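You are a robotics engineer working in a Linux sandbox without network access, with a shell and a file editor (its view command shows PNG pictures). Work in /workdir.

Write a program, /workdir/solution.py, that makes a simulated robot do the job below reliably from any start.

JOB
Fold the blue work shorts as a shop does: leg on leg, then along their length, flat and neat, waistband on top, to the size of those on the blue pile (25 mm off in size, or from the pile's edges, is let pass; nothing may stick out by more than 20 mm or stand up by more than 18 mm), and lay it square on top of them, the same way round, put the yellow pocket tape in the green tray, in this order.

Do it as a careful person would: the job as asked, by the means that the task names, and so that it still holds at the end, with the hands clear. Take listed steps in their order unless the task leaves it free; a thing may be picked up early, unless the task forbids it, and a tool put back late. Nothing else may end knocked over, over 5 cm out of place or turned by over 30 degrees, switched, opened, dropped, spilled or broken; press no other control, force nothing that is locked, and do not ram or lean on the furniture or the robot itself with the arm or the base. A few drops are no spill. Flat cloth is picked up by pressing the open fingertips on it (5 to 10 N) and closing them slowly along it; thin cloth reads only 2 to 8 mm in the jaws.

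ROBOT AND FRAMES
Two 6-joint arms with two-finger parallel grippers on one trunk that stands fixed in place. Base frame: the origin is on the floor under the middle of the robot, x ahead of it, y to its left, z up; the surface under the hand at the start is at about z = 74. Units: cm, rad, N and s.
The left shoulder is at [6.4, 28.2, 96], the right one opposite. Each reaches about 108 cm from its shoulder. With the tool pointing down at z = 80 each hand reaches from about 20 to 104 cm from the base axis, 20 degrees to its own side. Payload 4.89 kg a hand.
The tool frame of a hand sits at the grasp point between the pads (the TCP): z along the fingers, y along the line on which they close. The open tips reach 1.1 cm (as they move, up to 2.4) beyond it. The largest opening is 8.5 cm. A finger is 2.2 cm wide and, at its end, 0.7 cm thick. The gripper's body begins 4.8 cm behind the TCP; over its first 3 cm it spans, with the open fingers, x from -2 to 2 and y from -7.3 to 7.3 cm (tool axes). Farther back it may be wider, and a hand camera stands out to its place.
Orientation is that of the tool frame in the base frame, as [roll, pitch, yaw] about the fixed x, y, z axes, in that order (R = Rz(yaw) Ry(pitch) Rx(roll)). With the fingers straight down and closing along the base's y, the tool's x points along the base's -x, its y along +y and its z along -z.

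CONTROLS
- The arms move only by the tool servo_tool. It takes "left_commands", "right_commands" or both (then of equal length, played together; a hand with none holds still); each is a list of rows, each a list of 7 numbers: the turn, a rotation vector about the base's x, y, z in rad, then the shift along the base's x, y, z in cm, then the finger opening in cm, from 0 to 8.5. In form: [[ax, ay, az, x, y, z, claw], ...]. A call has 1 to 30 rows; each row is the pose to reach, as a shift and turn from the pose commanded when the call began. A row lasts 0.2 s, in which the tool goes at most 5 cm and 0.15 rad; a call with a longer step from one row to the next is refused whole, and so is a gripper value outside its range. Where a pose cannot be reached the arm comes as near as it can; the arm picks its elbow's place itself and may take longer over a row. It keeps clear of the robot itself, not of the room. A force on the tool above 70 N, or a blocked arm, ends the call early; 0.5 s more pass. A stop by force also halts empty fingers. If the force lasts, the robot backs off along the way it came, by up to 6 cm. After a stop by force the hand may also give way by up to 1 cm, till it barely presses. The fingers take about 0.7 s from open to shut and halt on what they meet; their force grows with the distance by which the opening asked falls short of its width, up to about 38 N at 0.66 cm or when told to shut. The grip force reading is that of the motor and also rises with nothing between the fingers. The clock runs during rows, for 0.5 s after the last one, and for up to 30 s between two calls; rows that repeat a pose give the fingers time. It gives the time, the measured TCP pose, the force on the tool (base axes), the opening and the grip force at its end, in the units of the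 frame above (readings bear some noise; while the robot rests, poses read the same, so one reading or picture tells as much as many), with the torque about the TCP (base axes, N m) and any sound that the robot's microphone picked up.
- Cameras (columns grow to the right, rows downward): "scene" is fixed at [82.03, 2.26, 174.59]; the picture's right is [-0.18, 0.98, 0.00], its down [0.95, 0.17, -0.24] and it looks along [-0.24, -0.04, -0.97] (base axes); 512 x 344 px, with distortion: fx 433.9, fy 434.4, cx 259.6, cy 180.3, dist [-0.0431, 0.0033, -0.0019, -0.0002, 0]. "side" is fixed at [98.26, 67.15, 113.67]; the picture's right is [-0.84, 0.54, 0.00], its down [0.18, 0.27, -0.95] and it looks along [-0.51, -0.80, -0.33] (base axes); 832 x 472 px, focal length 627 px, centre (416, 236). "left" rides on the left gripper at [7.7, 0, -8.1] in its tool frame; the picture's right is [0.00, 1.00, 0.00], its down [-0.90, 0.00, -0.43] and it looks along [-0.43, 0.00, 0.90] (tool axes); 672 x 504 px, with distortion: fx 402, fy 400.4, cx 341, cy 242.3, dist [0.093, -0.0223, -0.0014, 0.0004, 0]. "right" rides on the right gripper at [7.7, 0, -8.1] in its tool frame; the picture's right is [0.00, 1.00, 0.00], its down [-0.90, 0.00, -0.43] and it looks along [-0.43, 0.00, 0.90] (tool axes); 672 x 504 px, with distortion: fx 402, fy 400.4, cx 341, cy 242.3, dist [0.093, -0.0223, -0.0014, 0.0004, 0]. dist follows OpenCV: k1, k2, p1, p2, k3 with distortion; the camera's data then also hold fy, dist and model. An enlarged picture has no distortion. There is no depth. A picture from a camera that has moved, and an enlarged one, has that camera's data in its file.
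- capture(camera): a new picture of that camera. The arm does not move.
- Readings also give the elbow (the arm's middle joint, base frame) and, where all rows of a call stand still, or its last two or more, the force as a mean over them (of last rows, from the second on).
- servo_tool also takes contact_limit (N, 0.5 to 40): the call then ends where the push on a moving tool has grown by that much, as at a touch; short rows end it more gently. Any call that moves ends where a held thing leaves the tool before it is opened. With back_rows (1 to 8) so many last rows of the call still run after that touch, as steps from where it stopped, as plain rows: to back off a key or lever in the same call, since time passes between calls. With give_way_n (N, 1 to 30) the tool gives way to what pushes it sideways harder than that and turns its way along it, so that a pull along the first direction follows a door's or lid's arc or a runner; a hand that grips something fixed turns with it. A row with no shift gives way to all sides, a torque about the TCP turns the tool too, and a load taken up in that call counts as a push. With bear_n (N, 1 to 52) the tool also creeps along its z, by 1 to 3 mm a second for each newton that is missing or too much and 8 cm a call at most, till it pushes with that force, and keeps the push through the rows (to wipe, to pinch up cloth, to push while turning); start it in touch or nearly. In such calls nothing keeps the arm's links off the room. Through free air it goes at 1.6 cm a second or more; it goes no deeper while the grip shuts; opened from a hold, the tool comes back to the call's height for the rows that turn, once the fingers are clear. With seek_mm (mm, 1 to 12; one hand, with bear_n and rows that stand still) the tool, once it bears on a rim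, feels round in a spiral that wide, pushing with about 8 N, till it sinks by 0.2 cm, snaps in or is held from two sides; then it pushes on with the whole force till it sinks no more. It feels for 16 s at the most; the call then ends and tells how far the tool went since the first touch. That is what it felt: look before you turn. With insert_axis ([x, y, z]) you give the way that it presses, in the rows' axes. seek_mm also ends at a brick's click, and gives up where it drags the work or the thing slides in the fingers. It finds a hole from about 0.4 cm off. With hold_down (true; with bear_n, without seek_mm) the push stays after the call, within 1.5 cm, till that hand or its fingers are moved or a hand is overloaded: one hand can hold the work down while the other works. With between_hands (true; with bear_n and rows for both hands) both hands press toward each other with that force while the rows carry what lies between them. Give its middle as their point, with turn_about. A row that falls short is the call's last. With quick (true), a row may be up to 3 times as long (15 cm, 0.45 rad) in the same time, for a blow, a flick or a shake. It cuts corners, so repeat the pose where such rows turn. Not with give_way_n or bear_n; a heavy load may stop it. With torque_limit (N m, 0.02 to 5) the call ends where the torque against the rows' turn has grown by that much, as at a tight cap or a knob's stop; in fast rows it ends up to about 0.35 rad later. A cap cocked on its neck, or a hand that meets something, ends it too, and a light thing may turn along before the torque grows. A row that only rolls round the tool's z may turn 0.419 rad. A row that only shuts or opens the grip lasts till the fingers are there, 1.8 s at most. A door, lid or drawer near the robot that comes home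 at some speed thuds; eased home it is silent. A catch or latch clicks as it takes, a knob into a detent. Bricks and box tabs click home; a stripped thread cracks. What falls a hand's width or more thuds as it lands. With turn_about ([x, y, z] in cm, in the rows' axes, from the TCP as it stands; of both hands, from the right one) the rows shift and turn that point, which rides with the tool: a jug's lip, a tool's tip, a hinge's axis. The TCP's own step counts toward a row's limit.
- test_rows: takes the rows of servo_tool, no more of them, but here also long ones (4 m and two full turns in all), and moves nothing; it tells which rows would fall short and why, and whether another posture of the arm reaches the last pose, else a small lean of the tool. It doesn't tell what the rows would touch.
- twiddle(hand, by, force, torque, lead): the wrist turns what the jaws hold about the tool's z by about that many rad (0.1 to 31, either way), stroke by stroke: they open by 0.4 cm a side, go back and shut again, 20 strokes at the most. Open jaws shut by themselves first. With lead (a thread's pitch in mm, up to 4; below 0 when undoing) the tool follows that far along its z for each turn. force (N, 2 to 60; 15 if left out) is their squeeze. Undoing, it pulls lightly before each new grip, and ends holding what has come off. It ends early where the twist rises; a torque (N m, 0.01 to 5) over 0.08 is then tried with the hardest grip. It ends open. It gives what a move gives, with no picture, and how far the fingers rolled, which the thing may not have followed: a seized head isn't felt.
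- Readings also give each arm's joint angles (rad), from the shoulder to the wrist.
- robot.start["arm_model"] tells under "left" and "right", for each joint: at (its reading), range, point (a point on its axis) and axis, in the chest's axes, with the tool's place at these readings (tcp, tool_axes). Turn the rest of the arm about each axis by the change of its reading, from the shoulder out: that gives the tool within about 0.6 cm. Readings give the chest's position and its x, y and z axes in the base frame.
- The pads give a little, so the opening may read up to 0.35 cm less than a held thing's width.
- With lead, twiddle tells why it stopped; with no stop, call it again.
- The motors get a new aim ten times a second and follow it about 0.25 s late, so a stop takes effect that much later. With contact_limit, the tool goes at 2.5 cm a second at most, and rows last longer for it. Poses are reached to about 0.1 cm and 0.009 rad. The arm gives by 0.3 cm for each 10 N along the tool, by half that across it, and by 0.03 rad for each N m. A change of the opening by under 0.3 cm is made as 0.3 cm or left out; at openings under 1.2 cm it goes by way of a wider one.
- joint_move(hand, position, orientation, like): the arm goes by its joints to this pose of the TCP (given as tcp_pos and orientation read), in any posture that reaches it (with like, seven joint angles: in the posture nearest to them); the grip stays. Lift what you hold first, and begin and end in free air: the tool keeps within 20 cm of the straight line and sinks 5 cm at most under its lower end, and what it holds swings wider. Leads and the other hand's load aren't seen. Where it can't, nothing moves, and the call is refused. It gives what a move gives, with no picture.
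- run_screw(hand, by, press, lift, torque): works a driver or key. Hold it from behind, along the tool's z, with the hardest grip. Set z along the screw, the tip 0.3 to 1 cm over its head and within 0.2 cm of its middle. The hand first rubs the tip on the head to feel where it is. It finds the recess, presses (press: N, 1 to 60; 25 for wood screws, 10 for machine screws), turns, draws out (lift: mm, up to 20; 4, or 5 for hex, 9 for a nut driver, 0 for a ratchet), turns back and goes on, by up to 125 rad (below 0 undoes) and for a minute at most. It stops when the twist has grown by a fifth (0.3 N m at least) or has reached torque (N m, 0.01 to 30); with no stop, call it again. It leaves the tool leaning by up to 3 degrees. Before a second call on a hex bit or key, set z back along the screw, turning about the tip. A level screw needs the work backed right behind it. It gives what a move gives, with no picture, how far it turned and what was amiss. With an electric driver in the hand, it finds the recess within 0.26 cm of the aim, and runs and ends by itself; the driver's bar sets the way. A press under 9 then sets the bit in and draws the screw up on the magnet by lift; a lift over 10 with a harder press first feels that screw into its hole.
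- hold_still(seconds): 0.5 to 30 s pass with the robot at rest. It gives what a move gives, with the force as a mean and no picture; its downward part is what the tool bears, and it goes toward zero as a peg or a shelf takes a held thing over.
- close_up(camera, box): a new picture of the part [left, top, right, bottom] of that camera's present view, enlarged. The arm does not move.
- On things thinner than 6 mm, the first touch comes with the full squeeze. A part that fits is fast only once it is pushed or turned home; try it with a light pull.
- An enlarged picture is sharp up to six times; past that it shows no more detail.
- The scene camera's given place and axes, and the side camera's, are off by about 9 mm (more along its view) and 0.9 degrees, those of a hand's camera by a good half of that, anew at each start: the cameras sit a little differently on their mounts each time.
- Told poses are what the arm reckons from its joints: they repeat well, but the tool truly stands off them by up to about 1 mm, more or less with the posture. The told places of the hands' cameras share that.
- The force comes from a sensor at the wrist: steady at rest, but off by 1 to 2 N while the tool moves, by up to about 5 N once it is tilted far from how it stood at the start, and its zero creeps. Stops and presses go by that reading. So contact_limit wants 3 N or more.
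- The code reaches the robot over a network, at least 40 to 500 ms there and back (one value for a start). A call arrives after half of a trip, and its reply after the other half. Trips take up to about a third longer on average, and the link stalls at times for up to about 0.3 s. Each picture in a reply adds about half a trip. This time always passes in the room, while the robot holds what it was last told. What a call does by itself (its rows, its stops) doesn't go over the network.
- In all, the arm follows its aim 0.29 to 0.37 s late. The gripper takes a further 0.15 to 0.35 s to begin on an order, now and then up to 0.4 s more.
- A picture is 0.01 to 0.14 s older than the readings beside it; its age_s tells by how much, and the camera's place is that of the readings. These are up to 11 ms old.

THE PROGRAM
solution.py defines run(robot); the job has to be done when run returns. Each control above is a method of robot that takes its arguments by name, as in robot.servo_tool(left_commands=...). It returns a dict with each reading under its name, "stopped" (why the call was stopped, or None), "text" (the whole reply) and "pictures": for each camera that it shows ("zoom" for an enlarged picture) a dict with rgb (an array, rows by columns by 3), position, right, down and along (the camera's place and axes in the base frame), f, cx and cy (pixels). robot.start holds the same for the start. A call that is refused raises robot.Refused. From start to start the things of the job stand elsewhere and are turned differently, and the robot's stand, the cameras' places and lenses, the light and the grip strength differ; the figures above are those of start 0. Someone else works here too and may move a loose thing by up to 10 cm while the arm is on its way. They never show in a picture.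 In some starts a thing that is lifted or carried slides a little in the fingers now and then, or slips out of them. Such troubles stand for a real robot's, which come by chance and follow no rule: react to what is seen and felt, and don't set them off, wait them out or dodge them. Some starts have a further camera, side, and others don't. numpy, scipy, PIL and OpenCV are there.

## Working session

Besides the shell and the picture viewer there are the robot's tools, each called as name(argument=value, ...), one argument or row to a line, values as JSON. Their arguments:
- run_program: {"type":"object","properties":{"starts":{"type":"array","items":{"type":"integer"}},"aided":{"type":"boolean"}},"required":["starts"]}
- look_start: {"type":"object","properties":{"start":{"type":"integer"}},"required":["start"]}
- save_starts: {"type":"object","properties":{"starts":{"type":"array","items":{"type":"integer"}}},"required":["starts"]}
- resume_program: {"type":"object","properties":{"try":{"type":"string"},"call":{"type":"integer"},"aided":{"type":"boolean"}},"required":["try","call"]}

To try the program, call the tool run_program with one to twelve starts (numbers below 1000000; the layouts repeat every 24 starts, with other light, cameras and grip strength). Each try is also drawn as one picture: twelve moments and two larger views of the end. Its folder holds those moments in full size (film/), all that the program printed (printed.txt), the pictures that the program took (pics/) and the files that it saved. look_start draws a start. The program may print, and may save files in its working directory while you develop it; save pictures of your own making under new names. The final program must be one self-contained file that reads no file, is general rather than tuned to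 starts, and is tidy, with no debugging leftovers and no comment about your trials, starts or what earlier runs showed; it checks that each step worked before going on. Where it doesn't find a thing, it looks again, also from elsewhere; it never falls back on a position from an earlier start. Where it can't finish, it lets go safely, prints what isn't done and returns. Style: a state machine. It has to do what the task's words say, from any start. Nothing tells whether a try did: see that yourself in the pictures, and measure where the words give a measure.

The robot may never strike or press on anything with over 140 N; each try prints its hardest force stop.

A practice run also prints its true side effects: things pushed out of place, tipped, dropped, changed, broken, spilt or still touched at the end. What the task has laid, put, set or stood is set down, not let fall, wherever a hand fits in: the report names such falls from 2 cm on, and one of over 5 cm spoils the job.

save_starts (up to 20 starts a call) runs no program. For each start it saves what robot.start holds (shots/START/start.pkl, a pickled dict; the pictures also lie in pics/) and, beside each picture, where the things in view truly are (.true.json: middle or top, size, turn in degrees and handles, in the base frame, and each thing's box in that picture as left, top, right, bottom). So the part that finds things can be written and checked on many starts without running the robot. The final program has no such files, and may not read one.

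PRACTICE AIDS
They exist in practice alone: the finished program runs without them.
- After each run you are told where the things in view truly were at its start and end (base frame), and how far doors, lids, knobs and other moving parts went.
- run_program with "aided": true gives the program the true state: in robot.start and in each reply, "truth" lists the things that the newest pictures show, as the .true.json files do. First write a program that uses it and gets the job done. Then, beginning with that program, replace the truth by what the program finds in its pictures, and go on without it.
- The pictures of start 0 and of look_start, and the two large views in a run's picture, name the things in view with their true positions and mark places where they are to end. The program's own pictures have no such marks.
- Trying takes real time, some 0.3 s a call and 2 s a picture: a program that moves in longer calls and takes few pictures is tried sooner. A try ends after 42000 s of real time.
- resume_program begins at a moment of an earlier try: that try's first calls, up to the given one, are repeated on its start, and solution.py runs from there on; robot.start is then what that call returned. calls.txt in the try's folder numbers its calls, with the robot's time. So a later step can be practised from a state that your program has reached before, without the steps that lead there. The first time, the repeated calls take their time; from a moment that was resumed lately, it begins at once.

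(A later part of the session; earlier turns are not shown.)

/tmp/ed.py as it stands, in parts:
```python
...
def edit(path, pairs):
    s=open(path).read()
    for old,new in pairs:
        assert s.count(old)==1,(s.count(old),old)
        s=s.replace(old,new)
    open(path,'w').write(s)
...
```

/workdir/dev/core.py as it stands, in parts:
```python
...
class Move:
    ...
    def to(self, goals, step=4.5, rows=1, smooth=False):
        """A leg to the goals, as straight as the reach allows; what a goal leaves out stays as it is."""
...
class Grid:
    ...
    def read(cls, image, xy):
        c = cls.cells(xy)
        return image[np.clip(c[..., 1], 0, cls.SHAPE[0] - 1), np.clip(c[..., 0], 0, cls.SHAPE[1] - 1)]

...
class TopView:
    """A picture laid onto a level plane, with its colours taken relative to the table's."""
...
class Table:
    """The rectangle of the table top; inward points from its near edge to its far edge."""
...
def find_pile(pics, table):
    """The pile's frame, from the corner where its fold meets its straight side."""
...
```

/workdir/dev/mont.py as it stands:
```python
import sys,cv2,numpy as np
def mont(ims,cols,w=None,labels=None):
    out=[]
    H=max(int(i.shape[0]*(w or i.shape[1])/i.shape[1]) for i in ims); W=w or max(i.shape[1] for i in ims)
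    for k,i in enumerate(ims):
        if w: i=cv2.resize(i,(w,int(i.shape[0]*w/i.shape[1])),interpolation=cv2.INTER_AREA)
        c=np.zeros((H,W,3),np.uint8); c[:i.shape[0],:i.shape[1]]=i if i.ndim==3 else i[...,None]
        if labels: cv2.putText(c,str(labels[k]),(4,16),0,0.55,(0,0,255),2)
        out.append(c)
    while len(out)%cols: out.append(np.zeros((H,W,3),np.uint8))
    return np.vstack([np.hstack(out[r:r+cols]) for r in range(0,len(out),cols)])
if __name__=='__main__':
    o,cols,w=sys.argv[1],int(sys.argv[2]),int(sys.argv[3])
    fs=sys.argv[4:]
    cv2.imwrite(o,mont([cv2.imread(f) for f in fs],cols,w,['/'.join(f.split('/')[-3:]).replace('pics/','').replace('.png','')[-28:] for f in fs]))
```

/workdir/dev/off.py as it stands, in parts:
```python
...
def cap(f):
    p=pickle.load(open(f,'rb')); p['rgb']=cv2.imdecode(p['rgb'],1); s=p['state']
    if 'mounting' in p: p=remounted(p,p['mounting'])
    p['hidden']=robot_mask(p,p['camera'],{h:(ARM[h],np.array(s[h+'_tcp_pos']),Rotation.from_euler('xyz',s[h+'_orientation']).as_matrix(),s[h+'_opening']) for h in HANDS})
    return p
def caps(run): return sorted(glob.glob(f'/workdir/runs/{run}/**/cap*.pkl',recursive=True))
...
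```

```bash
cd /workdir/dev; sed -n 350,450p core.py; grep -n "smooth" core.py job.py; cat all.sh mk.sh e21.py; ls /workdir
```

```text
            balls = arm.spheres(pos, rot)
            for pixel, depth, radius in zip(*project(pic, balls[:, :3]), balls[:, 3]):
                if depth > 8.0:
                    cv2.circle(mask, (int(pixel[0]), int(pixel[1])), int(1.15 * pic["f"] * radius / depth), 1, -1)
    return mask.astype(bool)


class Grid:
    """Square cells over the table's plane: columns run along x, rows along y."""

    CELL = 0.25
    ORIGIN = np.array([5.0, -80.0])
    SHAPE = (660, 540)
    XY = ORIGIN + CELL * np.dstack(np.meshgrid(np.arange(SHAPE[1]), np.arange(SHAPE[0])))

    @classmethod
    def cells(cls, xy):
        return np.round((np.asarray(xy) - cls.ORIGIN) / cls.CELL).astype(np.int32)

    @classmethod
    def fill(cls, polygon):
        return cv2.fillPoly(np.zeros(cls.SHAPE, np.uint8), [cls.cells(polygon)], 1).astype(bool)

    @classmethod
    def read(cls, image, xy):
        c = cls.cells(xy)
        return image[np.clip(c[..., 1], 0, cls.SHAPE[0] - 1), np.clip(c[..., 0], 0, cls.SHAPE[1] - 1)]

    @classmethod
    def sample(cls, image, xy):
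        cells = (np.reshape(xy, (-1, 2)) - cls.ORIGIN) / cls.CELL
        return map_coordinates(image, cells.T[::-1], order=1, mode="nearest").reshape(np.shape(xy)[:-1])

    @classmethod
    def morph(cls, mask, operation, radius):
        size = 2 * int(round(radius / cls.CELL)) + 1
        disc = cv2.getStructuringElement(cv2.MORPH_ELLIPSE, (size, size))
        return cv2.morphologyEx(mask.astype(np.uint8), operation, disc).astype(bool)

    @classmethod
    def depth(cls, mask):
        """How far each cell lies inside the mask."""
        return cls.CELL * cv2.distanceTransform(mask.astype(np.uint8), cv2.DIST_L2, 5)

    @classmethod
    def outside(cls, mask):
        """A function that gives how far points lie outside the mask; inside, it is below zero."""
        field = cls.depth(~mask) - cls.depth(mask)
        return lambda xy: cls.sample(field, xy)

    @classmethod
    def area(cls, mask):
        return float(mask.sum()) * cls.CELL ** 2

    @classmethod
    def blobs(cls, mask, least):
        """Connected parts of at least that area, the largest first, with their holes filled."""
        found, _ = cv2.findContours(mask.astype(np.uint8), cv2.RETR_EXTERNAL, cv2.CHAIN_APPROX_SIMPLE)
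        found = sorted((c for c in found if cv2.contourArea(c) * cls.CELL ** 2 >= least), key=cv2.contourArea, reverse=True)
        return [cv2.fillPoly(np.zeros(cls.SHAPE, np.uint8), [c], 1).astype(bool) for c in found]

    @classmethod
    def outline(cls, mask):
        found, _ = cv2.findContours(mask.astype(np.uint8), cv2.RETR_EXTERNAL, cv2.CHAIN_APPROX_NONE)
        return cls.ORIGIN + cls.CELL * max(found, key=cv2.contourArea)[:, 0]


class TopView:
    """A picture laid onto a level plane, with its colours taken relative to the table's."""

    def __init__(self, pic, z=TABLE_Z, table=None):
        pixels, depth = project(pic, np.dstack([Grid.XY, np.full(Grid.SHAPE, z)]))
        rgb = cv2.remap(pic["rgb"], pixels, None, cv2.INTER_LINEAR)
        free = np.uint8(~pic["hidden"])
        free[:2] = free[-2:] = free[:, :2] = free[:, -2:] = 0
        self.seen = cv2.remap(free, pixels, None, cv2.INTER_NEAREST).astype(bool) & (depth > 1.0)
        colour = np.log(cv2.GaussianBlur(rgb.astype(np.float32), (0, 0), 0.8) + 3.0)
        where = self.seen if table is None else self.seen & table
        samples = colour[where][::7] if where.sum() > 700 else colour.reshape(-1, 3)[::7]
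        warm = 2 * samples[:, 0] - samples[:, 2]
        white = np.median(samples[warm >= np.percentile(warm, 85)], axis=0)
        colour -= white
        self.light = colour[..., 0]
        self.green = colour[..., 1] - colour[..., 0]
        self.blue = colour[..., 2] - colour[..., 0]
        grey = np.log(cv2.GaussianBlur(pic["rgb"].astype(np.float32).sum(2), (0, 0), 0.7) + 10.0)
        self.grey = cv2.GaussianBlur(cv2.remap(grey, pixels, None, cv2.INTER_LINEAR), (0, 0), 0.8)

    def table(self):
        return self.seen & (self.light > -0.42) & (np.abs(self.blue) < 0.12) & (np.abs(self.green) < 0.07)

    def cloth(self):
        return (self.seen & (self.blue - 0.2 * self.light > 0.3) & (self.blue > -0.1) & (self.light < -0.3)
                & (self.green < 0.72 * self.blue + 0.08))

    def yellow(self):
        return self.seen & (self.blue < -0.55) & (self.green < 0.1) & (self.green > -0.31) & (self.light > -0.9)

    def tray(self):
        return self.seen & (self.green > 0.4) & (self.green - self.blue > 0.3)

core.py:187:    def to(self, goals, step=4.5, rows=1, smooth=False):
core.py:196:        count = int(np.ceil(rows * (1.5 if smooth else 1.0) - 1e-6))
core.py:198:            s = s * s * (3 - 2 * s) if smooth else s
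job.py:922:    def smooth(self):
cd /workdir/dev; sh mk.sh ${3:-e14.py}
(python3 ideal.py $1 > /tmp/m1.txt 2>&1 &  python3 ideal.py $2 > /tmp/m2.txt 2>&1; wait); cat /tmp/m1.txt /tmp/m2.txt | grep -v '^STACK [0-9]\|^SMOOTH [0-9]\|^skew\|^FLING [0-9]\|^doubled' | uniq -c | sed 's/^ *1 //; s/SURVEY CALIBRATE[ PARK_TAPE]* INSPECT LIFT_HEAP TAKE_TAIL SPREAD INSPECT/../; s/LEG_ON_LEG LAY_DOUBLED CHECK_LEGS FOLD FLING STACK SMOOTH CHECK_STACK STOW_TAPE CHECK_TAPE/OK/' | cut -c1-520
cd /workdir/dev; cat core.py job.py dbg.py $1 > ../solution.py
class Dev(Logged):
    CAP = 380.0
    MOST_STACKINGS = 2
    def __init__(s, robot):
        super().__init__(robot); old = s.hands.check_holds; s.n = 0
        def check(hands=HANDS):
            if s.spy.tag == 'LAY_DOUBLED' and s.hands.tips()['left'][2] > 90: s.snap('side', 'scene')
            old(hands)
        s.hands.check_holds = check
    def step(s, state):
        if state in (State.FOLD, State.FLING, State.STACK, State.SMOOTH, State.LAY_DOUBLED, State.CHECK_LEGS, State.LEG_ON_LEG): s.CAP += 14
        nxt = super().step(state)
        if state is State.FOLD: log('skew', s.skew); print('skew %.1f' % s.skew)
        if state in (State.FLING, State.STACK, State.SMOOTH): log('on pile', s.own(s.scene.pile)); print(state.name, s.swings, nxt.name, s.own(s.scene.pile)[:120])
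        if state is State.STACK: s.snap('scene', 'side')
        if state is State.CHECK_LEGS: print('doubled', nxt.name, s.own(s.doubled)[:120])
        if state is State.CHECK_STACK:
            log('truth', s.spy.truth); s.snap('side')
        return nxt
def run(robot): Dev(robot).run()
dev
pics
runs
shots
solution.py
start0
```

```bash
cd /workdir/dev; cat /tmp/ed.py; python3 - <<'E'
exec(open('/tmp/ed.py').read())
edit('core.py',[("def to(self, goals, step=4.5, rows=1, smooth=False):","def to(self, goals, step=4.5, rows=1):"),
("count = int(np.ceil(rows * (1.5 if smooth else 1.0) - 1e-6))","count = int(np.ceil(rows - 1e-6))"),
("            s = s * s * (3 - 2 * s) if smooth else s\n","")])
E
grep -n "smooth" dbg.py e21.py ideal.py; time sh all.sh 2,14,7,0,6,11 10,18,21,1,16,17 e21.py; cat s36.py
```

```text
import re
def edit(path, pairs):
    s=open(path).read()
    for old,new in pairs:
        assert s.count(old)==1,(s.count(old),old)
        s=s.replace(old,new)
    open(path,'w').write(s)
def between(path,start,end,new):
    s=open(path).read(); assert s.count(start)==1,(s.count(start),start); i=s.index(start); j=s.index(end,i+len(start)) if end else len(s)
    open(path,'w').write(s[:i]+new+s[j:])
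.. REGRIP SPREAD INSPECT OK t 237
## layout 2 reach 25.0 | spread [67. 18.] -0 over -5 | spread [65. 22.] -0 over -3 | run50 | tilt [20, 40] | double [97. 34.] 5 hem [-10.8  -8.6] | tilt [0, 0] | lanes 0 0
.. REGRIP SPREAD INSPECT OK t 233
## layout 14 reach 20.0 | spread [61. 20.] 0 over -4 | spread [61. 24.] 0 over -4 | run50 | tilt [10, 20] | double [105.  32.] 0 hem [1.5 1.5] | tilt [0, 0] | lanes 11 11
.. REGRIP SPREAD INSPECT OK t 243
## layout 7 reach 25.0 | WARN TAKE_TAIL ['call 33 row 3 gap -3.7'] | spread [71. 18.] -45 over -5 | spread [71. 20.] -50 over -4 | run50 | tilt [0, 20] | double [103.  -6.] -55 hem [-1.7 -5.9] | tilt [0, 0] | lanes 0 0 | WARN STOW_TAPE ['call 104 row 1 gap -4.6', 'call 104 row 2 gap -4.7']
.. REGRIP SPREAD INSPECT OK t 232
## layout 0 reach 25.0 | spread [57.  8.] -0 over -5 | spread [55. 14.] -0 over -3 | run50 | tilt [0, 10] | double [99. 28.] 5 hem [1.3 3.5] | tilt [0, 0] | lanes 0 11
.. REGRIP SPREAD INSPECT OK t 230
## layout 6 reach 25.0 | spread [37. 12.] 0 over -15 | spread [37. 12.] 0 over -15 | run44 | tilt [0, 10] | double [79. 40.] 10 hem [12.2 16.4] | tilt [0, 0] | lanes 8 8 | WARN STACK ['call 82 row 5 right unreachable [ 46. -47.  82.]']
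.. REGRIP SPREAD INSPECT OK t 221
## layout 11 reach 25.0 | spread [45.  2.] 0 over -13 | spread [45.  4.] 0 over -13 | run50 | tilt [0, 10] | double [89. 24.] 5 hem [11.2 13.3] | tilt [0, 0] | lanes 7 7
.. REGRIP SPREAD INSPECT OK t 217
## layout 10 reach 17.0 | spread [57.  4.] 0 over -5 | spread [55. 14.] 0 over -3 | run50 | tilt [0, 10] | double [99. 24.] 5 hem [1.4 3.5] | tilt [0, 0] | lanes 8 11
.. REGRIP SPREAD INSPECT OK t 234
## layout 18 reach 25.0 | spread [59. 18.] -0 over -7 | spread [55. 24.] -0 over -3 | run50 | tilt [0, 10] | double [99. 38.] 5 hem [1.3 3.5] | tilt [0, 0] | lanes 11 11
.. REGRIP SPREAD INSPECT OK t 225
## layout 21 reach 24.0 | spread [45. 10.] 0 over -13 | spread [45. 12.] 0 over -13 | run50 | tilt [0, 10] | double [89. 30.] 5 hem [11.2 13.3] | tilt [0, 0] | lanes 2 2
.. REGRIP SPREAD INSPECT OK t 233
## layout 1 reach 11.0 | spread [57.  4.] 0 over -5 | spread [55. 14.] 0 over -3 | run50 | tilt [0, 10] | double [99. 22.] 5 hem [1.4 3.5] | tilt [0, 0] | lanes 11 11
.. REGRIP SPREAD INSPECT OK t 233
## layout 16 reach 20.0 | spread [57.  2.] 0 over -5 | spread [55. 14.] 0 over -3 | run50 | tilt [0, 10] | double [99. 22.] 5 hem [1.4 3.5] | tilt [0, 0] | lanes 11 11
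.. REGRIP SPREAD INSPECT OK t 234
## layout 17 reach 25.0 | spread [51. 14.] 0 over -4 | spread [51. 18.] 0 over -4 | run50 | tilt [0, 10] | double [95. 34.] 5 hem [2.2 4.3] | tilt [0, 0] | lanes 11 11
"""reach of the fling per real pile; tape corner; parking place"""
from r12 import *
import glob,os
class R:
    start=S0
seen=set()
for d in sorted(glob.glob('../runs/02[0-356]*'))[::-1]:
    r=d.split('/')[-1]; n=int(r.split('start')[1])%24
    L=[l for l in open(d+'/log.txt') if l.startswith('mount')]
    if n in seen or not L: continue
    seen.add(n); sc=scene_of(r); j=Job(R); j.scene=sc; j.hands.twist={'left':180.0,'right':0.0}; pile,table=sc.pile,sc.table
    edge=first(a for a in np.arange(25,60.) if table.clearance(pile.place((a,0)))<0); edge2=first(a for a in np.arange(25,70.) if table.clearance(pile.place((a,19)))<0)
    out=[]
    for a in range(28,7,-1):
        s=j.swing(a,22.3)
        if s: out.append('%d:%.0f/%.0f'%(a,*[np.degrees(np.arccos(-s[-1][h].rot[2,2])) for h in HANDS]))
    class E: outside=staticmethod(lambda p:np.full(len(p),50.))
    pk=sc.parking_place(E,'right')
    print(n,'edge',edge,edge2,out[:1],out[1:12:2],'park',pk,'clear %.1f'%table.clearance(pk),'pile',pile.local(pk),'tray',sc.tray.local(pk))
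real	3m9.359s
user	5m48.052s
sys	0m10.846s
```

```bash
cd /workdir/dev; cat ideal.py | head -120; python3 s36.py 2>&1 | cut -c1-220
```

```text
"""mock with the cloth set to its ideal state after each step: checks reach and plans per layout"""
from mock import *
def go(n,slips=()):
    d=f'/tmp/mock/{n}'; os.makedirs(d,exist_ok=True); os.chdir(d); os.system('rm -f *')
    spec=importlib.util.spec_from_file_location('sol','/workdir/solution.py'); sol=importlib.util.module_from_spec(spec); spec.loader.exec_module(sol)
    m=Mock(n,None,slips); S=sol.State; notes=[]
    def put(frame,ab,z=74.3): c=m.cloth; c.x=np.c_[frame.place(ab),np.full(len(ab),z)]; c.v[:]=0; c.awake=0
    class J(sol.Dev):
        FORCED=0
        def step(s,state):
            w=len(m.warn); nxt=super().step(state); a,b=-m.cloth.uv[:,0],m.cloth.uv[:,1]; sc=s.scene
            if state is S.SPREAD:
                span=50. if s.visits[state]==1 else 54.5; f=sc.place_to_spread(s.tail==s.LONG_TAIL); t=np.clip((-a-28.7)/17.8,0,1); s.lay=sol.Lay(f,list(f.place([(0,-span/2),(0,span/2)])))
                if span==50: A=37+np.maximum(a,-28.7)-t*(10*abs(b)/29.7); B=b*(1+t*0.15)*(span/63)*np.interp(a,(-28,0),(1.15,0.45))
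                else: A=40.+np.where(a>-28.7,a,-28.7-11.3*t*np.clip(abs(b)/22,0,1)); B=b
                put(f,np.c_[A,B]); notes.append('spread %s %.0f over %.0f'%(f.origin,f.yaw,-sc.table.clearance(f.origin)))
            if state is S.LAY_DOUBLED and nxt is S.CHECK_LEGS: put(s.doubled,np.c_[a,abs(b)]); notes.append('double %s %.0f hem %s'%(s.doubled.origin,s.doubled.yaw,sc.table.clearance(s.doubled.place([(-46.5,5.5),(-46.5,29.7)]))))
            if state is S.FLING:
                put(sc.pile,np.c_[abs(a+26.8)+5.5,abs(b)],77.8); g=sol.far_edge(s.body.capture('scene'),sc.pile,sc.table)-s.pile_edge; notes.append('lanes %d %d'%((~np.isnan(g)).sum(),(~np.isnan(s.pile_edge)).sum())); nxt=S.STACK
            if state is S.STACK: put(sc.pile,np.c_[abs(a+26.8),abs(b)],77.8)
            if len(m.warn)>w:
                ws=[x for x in m.warn[w:] if 'overstretch' not in x]
                if ws: notes.append('WARN %s %s'%(state.name,ws[::max(1,len(ws)//2)][:3]))
            return nxt
        def swing(s,reach,span):
            r=super().swing(reach,span); s.reach=reach; return r
        def pinch(s,pinches,**k):
            if s.trail[-1] in ('LEG_ON_LEG','FOLD'): notes.append('tilt %s'%([round(np.degrees(np.arccos(min(1,-p.pose.rot[2,2])))) for p in pinches.values()]))
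            super().pinch(pinches,**k)
    j=J(m); old=j.hands.longest_drape
    def ld(ends,drag,depth,longest,roll=0.0):
        p=old(ends,drag,depth,longest,roll)
        if p: notes.append('run%.0f'%min(sol.dist(p[0][h].tip[:2],p[-1][h].tip[:2]) for h in p[0]))
        return p
    j.hands.longest_drape=ld; j.run(); print('## layout',n,'reach',getattr(j,'reach',None),'|',' | '.join(notes))
for n in map(int,sys.argv[1].split(',')): go(n,[float(x) for x in sys.argv[2].split(',')] if len(sys.argv)>2 else ())
16 edge 38.0 44.0 ['12:65/30'] ['11:64/30', '9:59/30'] park [ 61. -57.] clear 8.7 pile [-6.7 36.9] tray [-16.2   0.6]
11 edge 45.0 43.0 ['28:48/30'] ['27:46/30', '25:43/30', '23:41/30', '21:39/30', '19:37/30', '17:35/30'] park [ 41.5 -56.5] clear 9.0 pile [-11.4  27.3] tray [-15.5   1.1]
9 edge 49.0 46.0 ['28:65/32'] ['27:69/30', '25:59/30', '23:62/30', '21:55/30', '19:51/30', '17:48/30'] park [ 66.5 -52. ] clear 9.1 pile [-10.7  32.4] tray [-15.9   1.1]
6 edge 44.0 40.0 ['28:30/30'] ['27:30/30', '25:30/30', '23:30/30', '21:30/30', '19:30/30', '17:30/30'] park [ 37.  -46.5] clear 9.2 pile [-9.5 24.2] tray [-15.4   6.6]
2 edge 51.0 45.0 ['28:67/54'] ['27:62/49', '25:67/44', '23:58/39', '21:53/35', '19:48/30', '17:46/30'] park [ 71.5 -42. ] clear 8.9 pile [-13.2  27.7] tray [-16.    1.1]
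0 edge 45.0 43.0 ['27:65/30'] ['26:67/30', '24:57/30', '22:59/30', '20:54/30', '18:49/30', '16:45/30'] park [ 61. -52.] clear 8.9 pile [-11.8  32.6] tray [-16.    0.8]
23 edge 52.0 43.0 ['21:67/30'] ['20:62/30', '18:67/30', '16:60/30', '14:57/30', '12:55/30', '10:68/30'] park [ 66. -57.] clear 9.0 pile [-15.4  20.8] tray [-16.    0.6]
22 edge 46.0 44.0 ['28:57/30'] ['27:55/30', '25:50/30', '23:45/30', '21:41/30', '19:38/30', '17:34/30'] park [ 61.5 -46.5] clear 9.0 pile [-11.2  33.8] tray [-15.4   1.1]
21 edge 39.0 38.0 ['28:43/30'] ['27:41/30', '25:38/30', '23:34/30', '21:32/30', '19:30/30', '17:30/30'] park [ 41.5 -57. ] clear 8.9 pile [-14.4  38. ] tray [-16.1   1.1]
20 edge 50.0 44.0 ['28:62/42'] ['27:60/39', '25:53/35', '23:51/30', '21:46/30', '19:44/30', '17:40/30'] park [ 66.5 -42. ] clear 9.1 pile [-13.6  26.2] tray [-16.   1.]
18 edge 41.0 45.0 ['27:65/30'] ['26:62/30', '24:54/30', '22:47/30', '20:42/30', '18:37/30', '16:32/30'] park [ 61.  -42.5] clear 8.7 pile [-5.1 40.5] tray [-16.5   0.6]
17 edge 50.0 47.0 ['28:38/30'] ['27:38/30', '25:34/30', '23:32/30', '21:30/30', '19:30/30', '17:30/30'] park [ 56.5 -46.5] clear 8.9 pile [-9.6 31.4] tray [-15.5   1.1]
15 edge 46.0 46.0 ['28:66/30'] ['27:61/30', '25:60/30', '23:53/30', '21:48/30', '19:43/30', '17:39/30'] park [ 61.5 -51.5] clear 9.1 pile [-7. 36.] tray [-15.5   1. ]
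13 edge 36.0 38.0 ['21:65/30'] ['20:66/30', '18:63/30', '16:53/30', '14:48/30', '12:44/30', '10:39/30'] park [ 55.5 -51.5] clear 8.9 pile [-13.6  35.2] tray [-15.6   0.1]
12 edge 38.0 43.0 ['19:67/30'] ['18:66/30', '16:57/30', '14:49/30', '12:44/30', '10:39/30', '8:35/30'] park [ 56. -52.] clear 8.8 pile [-6.7 37.4] tray [-16.    0.5]
10 edge 43.0 45.0 ['19:67/30'] ['18:68/30', '16:65/30', '14:57/30', '12:50/30', '10:45/30', '8:43/30'] park [ 61.  -57.5] clear 8.8 pile [-7.1 35.5] tray [-16.5   0.6]
8 edge 44.0 41.0 ['28:47/30'] ['27:45/30', '25:40/30', '23:35/30', '21:30/30', '19:30/30', '17:30/30'] park [ 33.  -26.5] clear 10.1 pile [-13.2  24.7] tray [-14.5   1.8]
5 edge 45.0 43.0 ['23:67/30'] ['22:69/30', '20:59/30', '18:61/30', '16:56/30', '14:51/30', '12:47/30'] park [ 66.  -52.5] clear 8.9 pile [-12.6  33. ] tray [-16.4   0.8]
4 edge 37.0 39.0 ['25:67/30'] ['24:64/30', '22:59/30', '20:51/30', '18:44/30', '16:42/30', '14:37/30'] park [ 61.5 -41.5] clear 9.1 pile [-12.6  37.8] tray [-15.5   1.1]
3 edge 37.0 38.0 ['23:67/30'] ['22:70/30', '20:69/30', '18:57/30', '16:52/30', '14:48/30', '12:43/30'] park [ 56.5 -52. ] clear 8.9 pile [-15.3  33.2] tray [-16.   1.]
1 edge 38.0 42.0 ['13:70/30'] ['12:68/30', '10:63/30', '8:56/30'] park [ 61.5 -57.5] clear 8.8 pile [-8.7 36. ] tray [-16.4   1. ]
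7 edge 46.0 43.0 ['28:42/30'] ['27:40/30', '25:35/30', '23:30/30', '21:30/30', '19:30/30', '17:30/30'] park [ 33.  -26.5] clear 9.9 pile [-11.5  26.8] tray [-14.4   1.7]
14 edge 58.0 59.0 ['14:31/69'] ['13:31/75', '11:32/69', '9:33/67'] park [ 66.  -42.5] clear 8.9 pile [-43.3  -6.9] tray [-16.5   0.4]
```

```bash
cd /workdir/dev; cat r12.py | head -40; for d in ../runs/02[0-356]*; do n=${d##*start}; if [ $((n % 24)) = 14 ]; then echo $d; grep -m3 '^mount' $d/log.txt | cut -c1-400; head -c 600 $d/printed.txt; fi; done
```

```text
from off import *
import importlib.util
exec(open('/workdir/dev/job.py').read())
import ast
def scene_of(run):
    L=[l for l in open(f'/workdir/runs/{run}/log.txt') if l.startswith('mount')][-1]
    v=[float(x) for x in re.findall(r'-?\d+\.?\d*(?:e-?\d+)?',L[L.index('pile'):])]
    sc=Scene(ARM); sc.pile,sc.tray,sc.tape=Frame(v[0:2],v[2]),Frame(v[3:5],v[5]),Frame(v[6:8],0)
    t=sc.table=Table.__new__(Table); t.middle,t.yaw,t.half=np.array(v[8:10]),v[10],np.array(v[11:13]); t.inward=direction(t.yaw); t.across=left_of(t.inward); t.mask=t.clearance(Grid.XY)>0
    return sc
if __name__=='__main__':
  ims=[]
  for r in sys.argv[1].split(','):
    sc=scene_of(r)
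    for g in groups(r):
        if g[0]['tag']!='TAKE_TAIL': continue
        sh=sc.shorts(g[:1]); c=(76,12); im=zoom(g[:1],c,(22,26),74.7,9,2.5)
        px=lambda p:(int((c[1]+26-p[1])*9),int((c[0]+22-p[0])*9))
        for tip,way,ang in corners(sh.mask,3.0): cv2.circle(im,px(tip),7,(255,0,255),1); cv2.putText(im,'%d'%ang,px(tip-3*way),0,0.5,(255,0,255),1)
        cv2.polylines(im,[np.array([px(p) for p in Grid.outline(sh.mask)])],True,(0,255,0),1)
        cv2.putText(im,r,(30,im.shape[0]-8),0,0.5,(0,255,255),1); ims.append(im)
  cv2.imwrite('/tmp/a.png',mont(ims,4,468))
../runs/020_start134
mount {'left': [0.08, -0.46, 0.06, 0.16, 0.2, 0.05], 'right': [-0.14, 0.15, -0.09, -0.35, -0.08, 0.02]} pile [80.  -9.2] 2.8250756491304685 tray [ 65.4 -26. ] 90.0 tape [62.9 45.2] table [88.1  3.7] 0.22051239013671875 [30.8 55. ]
doubled INSPECT C [0.4, 2.2, 75.0] W [-2.7, 18.9, 76.9] [-1.6, 18.5, 74.1] H [-46.0, 29.1, 72.5] [-50.4, 25.2, 75.4] top 78.2 box [[-47.
TAKE_TAIL: stopped in row 12 (left hand): the held thing left the tool; the commanded pose is now the measured one
SPREAD: the arms cannot hold the cloth there
SPREAD: the arms cannot hold the cloth there
SPREAD: the arms cannot hold the cloth there
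SPREAD: the arms cannot hold the cloth there
SPREAD: the arms cannot hold the cloth there
SPREAD: the arms cannot hold the cloth there
SPREAD: the arms cannot hold the cloth there
SPREAD: the arms cannot hold the ../runs/021_start158
mount {'left': [0.09, 0.01, 0.21, -0.31, 0.34, 0.15], 'right': [-0.18, 0.16, -0.24, 0.13, 0.02, 0.06]} pile [80.5 -8.9] 2.3181922114667657 tray [ 65.6 -26.1] 90.0 tape [62.9 45.3] table [88.1  3.9] -0.5 [31.  55.2]
SPREAD: the cloth slipped out
doubled FOLD C [-0.6, 0.6, 75.7] W [-2.4, 18.0, 77.1] [-0.7, 17.6, 75.2] H [-46.4, 28.2, 74.8] [-47.0, 26.2, 76.9] top 78.5 box [[-47
skew 1.1
FLING 1 STACK C [32.4, 0.1, 76.5] W [32.0, 17.6, 77.4] [32.6, 16.7, 75.0] H [25.3, 28.7, 76.0] [25.5, 26.9, 74.2] top 82.5 box [[8.7, 
STACK 1 SMOOTH C [25.8, 0.2, 78.7] W [24.8, 18.1, 80.0] [26.5, 17.4, 78.4] H [18.3, 29.5, 78.1] [19.8, 28.8, 77.4] top 80.7 box [[1.0, 
SMOOTH 1 CHECK_STACK C [25.8, 0.1, 78.5] W [25.1, 18.6, 79.3] [26.5, 17.6, 78.2] H [18.3, 29.6, 77.9] [19.8, 28.8, 77.4] top 80.1 box [[1.0, 
SURVEY CALIBRA../runs/022_start182
mount {'left': [-0.15, -0.37, -0.12, 0.14, 0.0, 0.05], 'right': [-0.54, 0.31, 0.14, 0.05, 0.34, -0.38]} pile [73.7  0.7] 88.96725419042934 tray [ 65.6 -26. ] 90.0 tape [62.9 45.3] table [87.6  3.6] 0.0 [30.5 55. ]
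PARK_TAPE: stopped in row 5 (right hand): the held thing left the tool; the commanded pose is now the measured one
LIFT_HEAP: stopped in row 1 (left hand): the held thing left the tool; the commanded pose is now the measured one
LIFT_HEAP: stopped in row 8 (right hand): the force on the tool passed its limit at 70 N (the readings are from after the stop); the commanded pose is now the measured one
LIFT_HEAP: stopped in row 1 (right hand): the held thing left the tool; the commanded pose is now the measured one
LIFT_HEAP: stopped in row 13 (right hand): the held thing left the tool; the command
```

```bash
cd /workdir/dev; cat off.py | head -60; ls ../runs/022_start182/ ../runs/022_start182/pics | head -40; ls -t *.py | head -30
```

```text
import sys,pickle,glob,re; sys.path.insert(0,'/workdir/dev')
from core import *
from mont import mont
np.set_printoptions(precision=1,suppress=True,linewidth=220)
S0=pickle.load(open('/workdir/shots/3/start.pkl','rb'))
ARM={h:Arm(S0,h) for h in HANDS}
def cap(f):
    p=pickle.load(open(f,'rb')); p['rgb']=cv2.imdecode(p['rgb'],1); s=p['state']
    if 'mounting' in p: p=remounted(p,p['mounting'])
    p['hidden']=robot_mask(p,p['camera'],{h:(ARM[h],np.array(s[h+'_tcp_pos']),Rotation.from_euler('xyz',s[h+'_orientation']).as_matrix(),s[h+'_opening']) for h in HANDS})
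    return p
def caps(run): return sorted(glob.glob(f'/workdir/runs/{run}/**/cap*.pkl',recursive=True))
def show(img):
    "grid image -> robot's view (x up, y left), BGR"
    if img.ndim==2: img=np.dstack([img.astype(np.uint8)*255]*3)
    return np.ascontiguousarray(img.transpose(1,0,2)[::-1,::-1,::-1])
def poly(img,pts,col,closed=True,w=1): cv2.polylines(img,[Grid.cells(pts).reshape(-1,1,2)],closed,col,w)
def dot(img,p,col,r=4): cv2.circle(img,tuple(int(v) for v in Grid.cells(np.asarray(p)[:2])),r,col,-1)
def ortho_of(ps,z=74.7,box=(35,125,-55,65),scale=1,own=True):
    img=np.zeros(Grid.SHAPE+(3,),np.uint8)
    for p in ps:
        v=TopView(p,z); img[v.seen]=v.rgb[v.seen]
    img=(255*(img/255.)**0.7).astype(np.uint8)
    if own:
        for t in ps[-1]['truth'] or []:
            if 'own_corners' in t:
                for k,c in enumerate(t['own_corners']+[t['neck']]): dot(img,c,[(255,0,0),(255,0,0),(0,255,0),(0,255,0),(255,255,0)][k],3)
    (c0,r0),(c1,r1)=Grid.cells((box[0],box[2])),Grid.cells((box[1],box[3]))
    return show(img[r0:r1,c0:c1])
def groups(run):
    G=[]
    for f in caps(run):
        p=cap(f); p['n']=int(f[-7:-4])
        if G and G[-1][-1]['tag']==p['tag'] and G[-1][-1]['n']==p['n']-1: G[-1].append(p)
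        else: G.append([p])
    return G
def raw(p):
    im=(255*(p['rgb']/255.)**0.7).astype(np.uint8)[...,::-1]
    return np.ascontiguousarray(im[::-1,::-1] if p['camera'] in HANDS and np.array(p['down'])[2]>0.3 else im)
def zoom(p,c,half=22,z=75.0,px=18,gain=2.0,ticks=True):
    "top view around c, x up / y left, ticks each 10 cm"
    hx,hy=(half,half) if np.isscalar(half) else half
    X,Y=np.meshgrid(c[0]+hx-np.arange(int(2*hx*px))/px,c[1]+hy-np.arange(int(2*hy*px))/px,indexing='ij')
    ps=p if isinstance(p,list) else [p]; out=np.zeros(X.shape+(3,),np.uint8)
    for q in ps:
        pix,d=project(q,np.dstack([X,Y,np.full(X.shape,z)]))
        ok=cv2.remap(np.uint8(~q['hidden']),pix,None,cv2.INTER_NEAREST).astype(bool)&(d>1)
        if len(ps)==1: ok[:]=True
        out[ok]=cv2.remap(q['rgb'],pix,None,cv2.INTER_CUBIC)[ok]
    im=np.ascontiguousarray((255*(1-np.exp(-gain*out/255.)) /(1-np.exp(-gain))).astype(np.uint8)[...,::-1])
    if ticks:
        for x in range(0,140,10):
            for y in range(-80,80,10):
                u,v=int((c[1]+hy-y)*px),int((c[0]+hx-x)*px); cv2.drawMarker(im,(u,v),(0,0,255),0,5)
                if 0<v<im.shape[0] and 0<=u<10*px: cv2.putText(im,str(x),(2,v),0,0.4,(0,0,255),1)
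                if 0<u<im.shape[1] and 0<=v<10*px: cv2.putText(im,str(y),(u,10),0,0.4,(0,0,255),1)
    for t in ps[-1]['truth'] or []:
        if 'own_corners' in t:
            for k,q in enumerate(t['own_corners']+[t['neck']]): cv2.circle(im,(int((c[1]+hy-q[1])*px),int((c[0]+hx-q[0])*px)),4,[(0,0,255),(0,128,255),(0,255,0),(0,160,0),(0,255,255)][k],-1)
    return im
../runs/022_start182/:
calls.txt
cap002.pkl
cap003.pkl
cap005.pkl
cap006.pkl
cap008.pkl
cap009.pkl
cap011.pkl
cap012.pkl
cap014.pkl
cap024.pkl
cap029.pkl
cap030.pkl
cap032.pkl
cap040.pkl
cap041.pkl
cap045.pkl
cap046.pkl
cap048.pkl
cap049.pkl
cap051.pkl
cap052.pkl
cap054.pkl
cap055.pkl
cap059.pkl
cap060.pkl
cap062.pkl
cap063.pkl
cap066.pkl
cap067.pkl
cap069.pkl
cap070.pkl
cap074.pkl
cap075.pkl
cap077.pkl
cap078.pkl
cap082.pkl
cap083.pkl
cap085.pkl
core.py
s37.py
s36.py
job.py
s35.py
e22.py
job_e22.py
core_e22.py
e21.py
s34.py
sd.py
fl.py
dbl2.py
dbl.py
judge2.py
mp.py
judge.py
final_v1.py
job_e20.py
core_e20.py
p20.py
s33.py
s32.py
s31.py
s30.py
s29.py
job_e19.py
core_e19.py
e19.py
ideal.py
```

```bash
cd /workdir/dev; cat > s38.py <<'E'
"""current find_pile on the survey + calibration pictures of all recent aided runs, against the truth"""
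from r12 import *
import glob,os
from multiprocessing import Pool
def one(d):
    r=d.split('/')[-1]
    try:
        fs=caps(r); ps=[]
        for f in fs[:14]:
            p=cap(f)
            if p['tag'] in ('SURVEY','CALIBRATE'): ps.append(p)
            else: break
        sv=[p for p in ps if p['tag']=='SURVEY'][:4]
        t=Table([TopView(p) for p in sv]); out=[]
        for g in (sv,ps):
            f=find_pile(g,t); out.append('None' if f is None else '%s %.1f'%(f.origin,f.yaw))
        tr=[x for p in ps for x in p['truth'] or [] if 'pile' in x['name']][:1]
        return r,int(r.split('start')[1])%24,len(ps),out,[(x.get('middle') or x.get('top'),x.get('turn')) for x in tr]
    except Exception as e: return r,repr(e)
if __name__=='__main__':
    with Pool(2) as P:
        for x in P.imap(one,sorted(glob.glob('../runs/02[2356]*'))): print(*x)
E
timeout 560 python3 s38.py | cut -c1-200
```

```text
022_start170 2 8 ['[ 76.7 -10.4] 14.8', '[ 76.2 -11.2] 16.3'] []
022_start178 10 10 ['[ 72.3 -23.7] -5.8', '[ 72.3 -23.5] -7.0'] []
022_start180 12 8 ['[ 72.8 -18.8] -16.4', '[ 72.8 -18.8] -16.6'] []
022_start182 14 8 ['[80.8 -8.5] 1.6', '[80.8 -8.5] 1.8'] []
022_start183 15 8 ['[ 68.6 -16.3] 1.3', '[ 68.7 -16. ] 0.9'] []
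022_start190 22 8 ['[ 69.6 -12.1] 5.5', '[ 69.7 -11.5] 5.1'] []
023_start240 0 8 ['[ 69.  -18.6] 4.7', '[ 68.9 -18.8] 4.7'] []
023_start241 1 10 ['[ 77.3 -24.5] -10.3', '[ 76.7 -24. ] -10.5'] []
023_start242 2 8 ['[ 76.5 -11.2] 15.3', '[ 76.4 -11.6] 17.0'] []
023_start243 3 8 ['[ 71.2 -18.9] 1.0', '[ 71.3 -19. ] 0.7'] []
023_start244 4 8 ['[77.2 -6.1] -4.6', '[77.6 -5.7] -5.5'] []
023_start245 5 8 ['[ 74.2 -18.7] 7.6', '[ 74.3 -18.6] 7.3'] []
023_start246 6 8 ['[ 42.5 -20.4] 11.0', '[ 42.6 -19.8] 9.4'] []
023_start247 7 8 ['[ 56.8 -11.6] -34.7', '[ 56.8 -11.6] -34.9'] []
023_start248 8 8 ['[ 61.2 -14.1] -40.5', 'None'] []
023_start249 9 8 ['[ 71.4 -17.9] 11.6', '[ 71.3 -18. ] 11.9'] []
023_start250 10 10 ['[ 72.3 -22.5] -7.7', '[ 72.1 -22.8] -7.1'] []
023_start251 11 8 ['[ 50.5 -27.3] 4.9', '[ 50. -28.] 6.4'] []
025_start289 1 10 ['[ 77.2 -24.3] -11.9', '[ 76.7 -24.4] -11.3'] []
025_start290 2 8 ['[ 76.5 -11.1] 14.5', '[ 76.4 -11.2] 15.5'] []
025_start291 3 8 ['[ 73.5 -18.6] -2.0', '[ 73.5 -18.5] -2.1'] []
025_start292 4 8 ['[77.3 -4.4] -4.6', '[77.2 -4.7] -4.5'] []
025_start293 5 8 ['[ 75.1 -17.5] 4.1', '[ 74.8 -18.6] 7.2'] []
025_start294 6 8 ['[ 41.6 -20.9] 11.7', '[ 41.5 -21. ] 11.7'] []
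025_start296 8 8 ['[ 57.5 -14.5] -36.4', '[ 57.8 -14.4] -36.8'] []
025_start298 10 10 ['[ 71.5 -23.5] -5.3', '[ 71.5 -23.5] -5.2'] []
025_start300 12 8 ['[ 72.8 -18.6] -17.6', '[ 73.  -18.3] -18.3'] []
025_start301 13 8 ['[ 72.8 -17.1] -7.3', '[ 72.4 -17.9] -6.3'] []
025_start303 15 8 ['[ 69.1 -15.8] 0.8', '[ 69.1 -15.8] 0.9'] []
025_start304 16 10 ['[ 78.9 -23.3] -18.0', '[ 79.3 -23.1] -19.9'] []
026_start305 17 8 ['[ 60.2 -13.9] 10.2', '[ 60.2 -14. ] 10.1'] []
026_start306 18 8 ['[74.7 -4.1] -12.5', '[74.8 -3.8] -12.8'] []
026_start308 20 8 ['[ 72.2 -11.9] 15.1', '[ 72.1 -12.7] 17.2'] []
026_start309 21 8 ['[ 55.7 -19.1] 0.3', '[ 55.5 -19.4] 1.3'] []
026_start310 22 8 ['[ 69.6 -12.5] 5.1', '[ 69.7 -11.9] 5.1'] []
026_start311 23 8 ['[ 71.7 -31.2] 23.9', '[ 71.7 -31.7] 24.3'] []
026_start312 0 8 ['[ 69.7 -17.8] 5.0', '[ 69.6 -18.2] 5.7'] []
026_start314 2 8 ['[ 74.6 -10. ] 16.2', '[ 74.7 -10.6] 16.3'] []
026_start318 6 8 ['[ 42.2 -20.5] 10.5', '[ 41.9 -20.7] 10.5'] []
026_start321 9 8 ['[ 70.7 -18. ] 12.1', '[ 70.6 -18.3] 12.6'] []
026_start323 11 8 ['[ 50.2 -28.4] 5.2', '[ 50.2 -28.4] 5.2'] []
026_start328 16 8 ['[ 78.4 -23.3] -18.2', '[ 78.1 -23.8] -16.5'] []
```

```bash
cd /workdir/dev; cp core.py core_e23.py; cp job.py job_e23.py; sh mk.sh e21.py; python3 -c "import ast;ast.parse(open('../solution.py').read())"
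```

```text
(no output)
```

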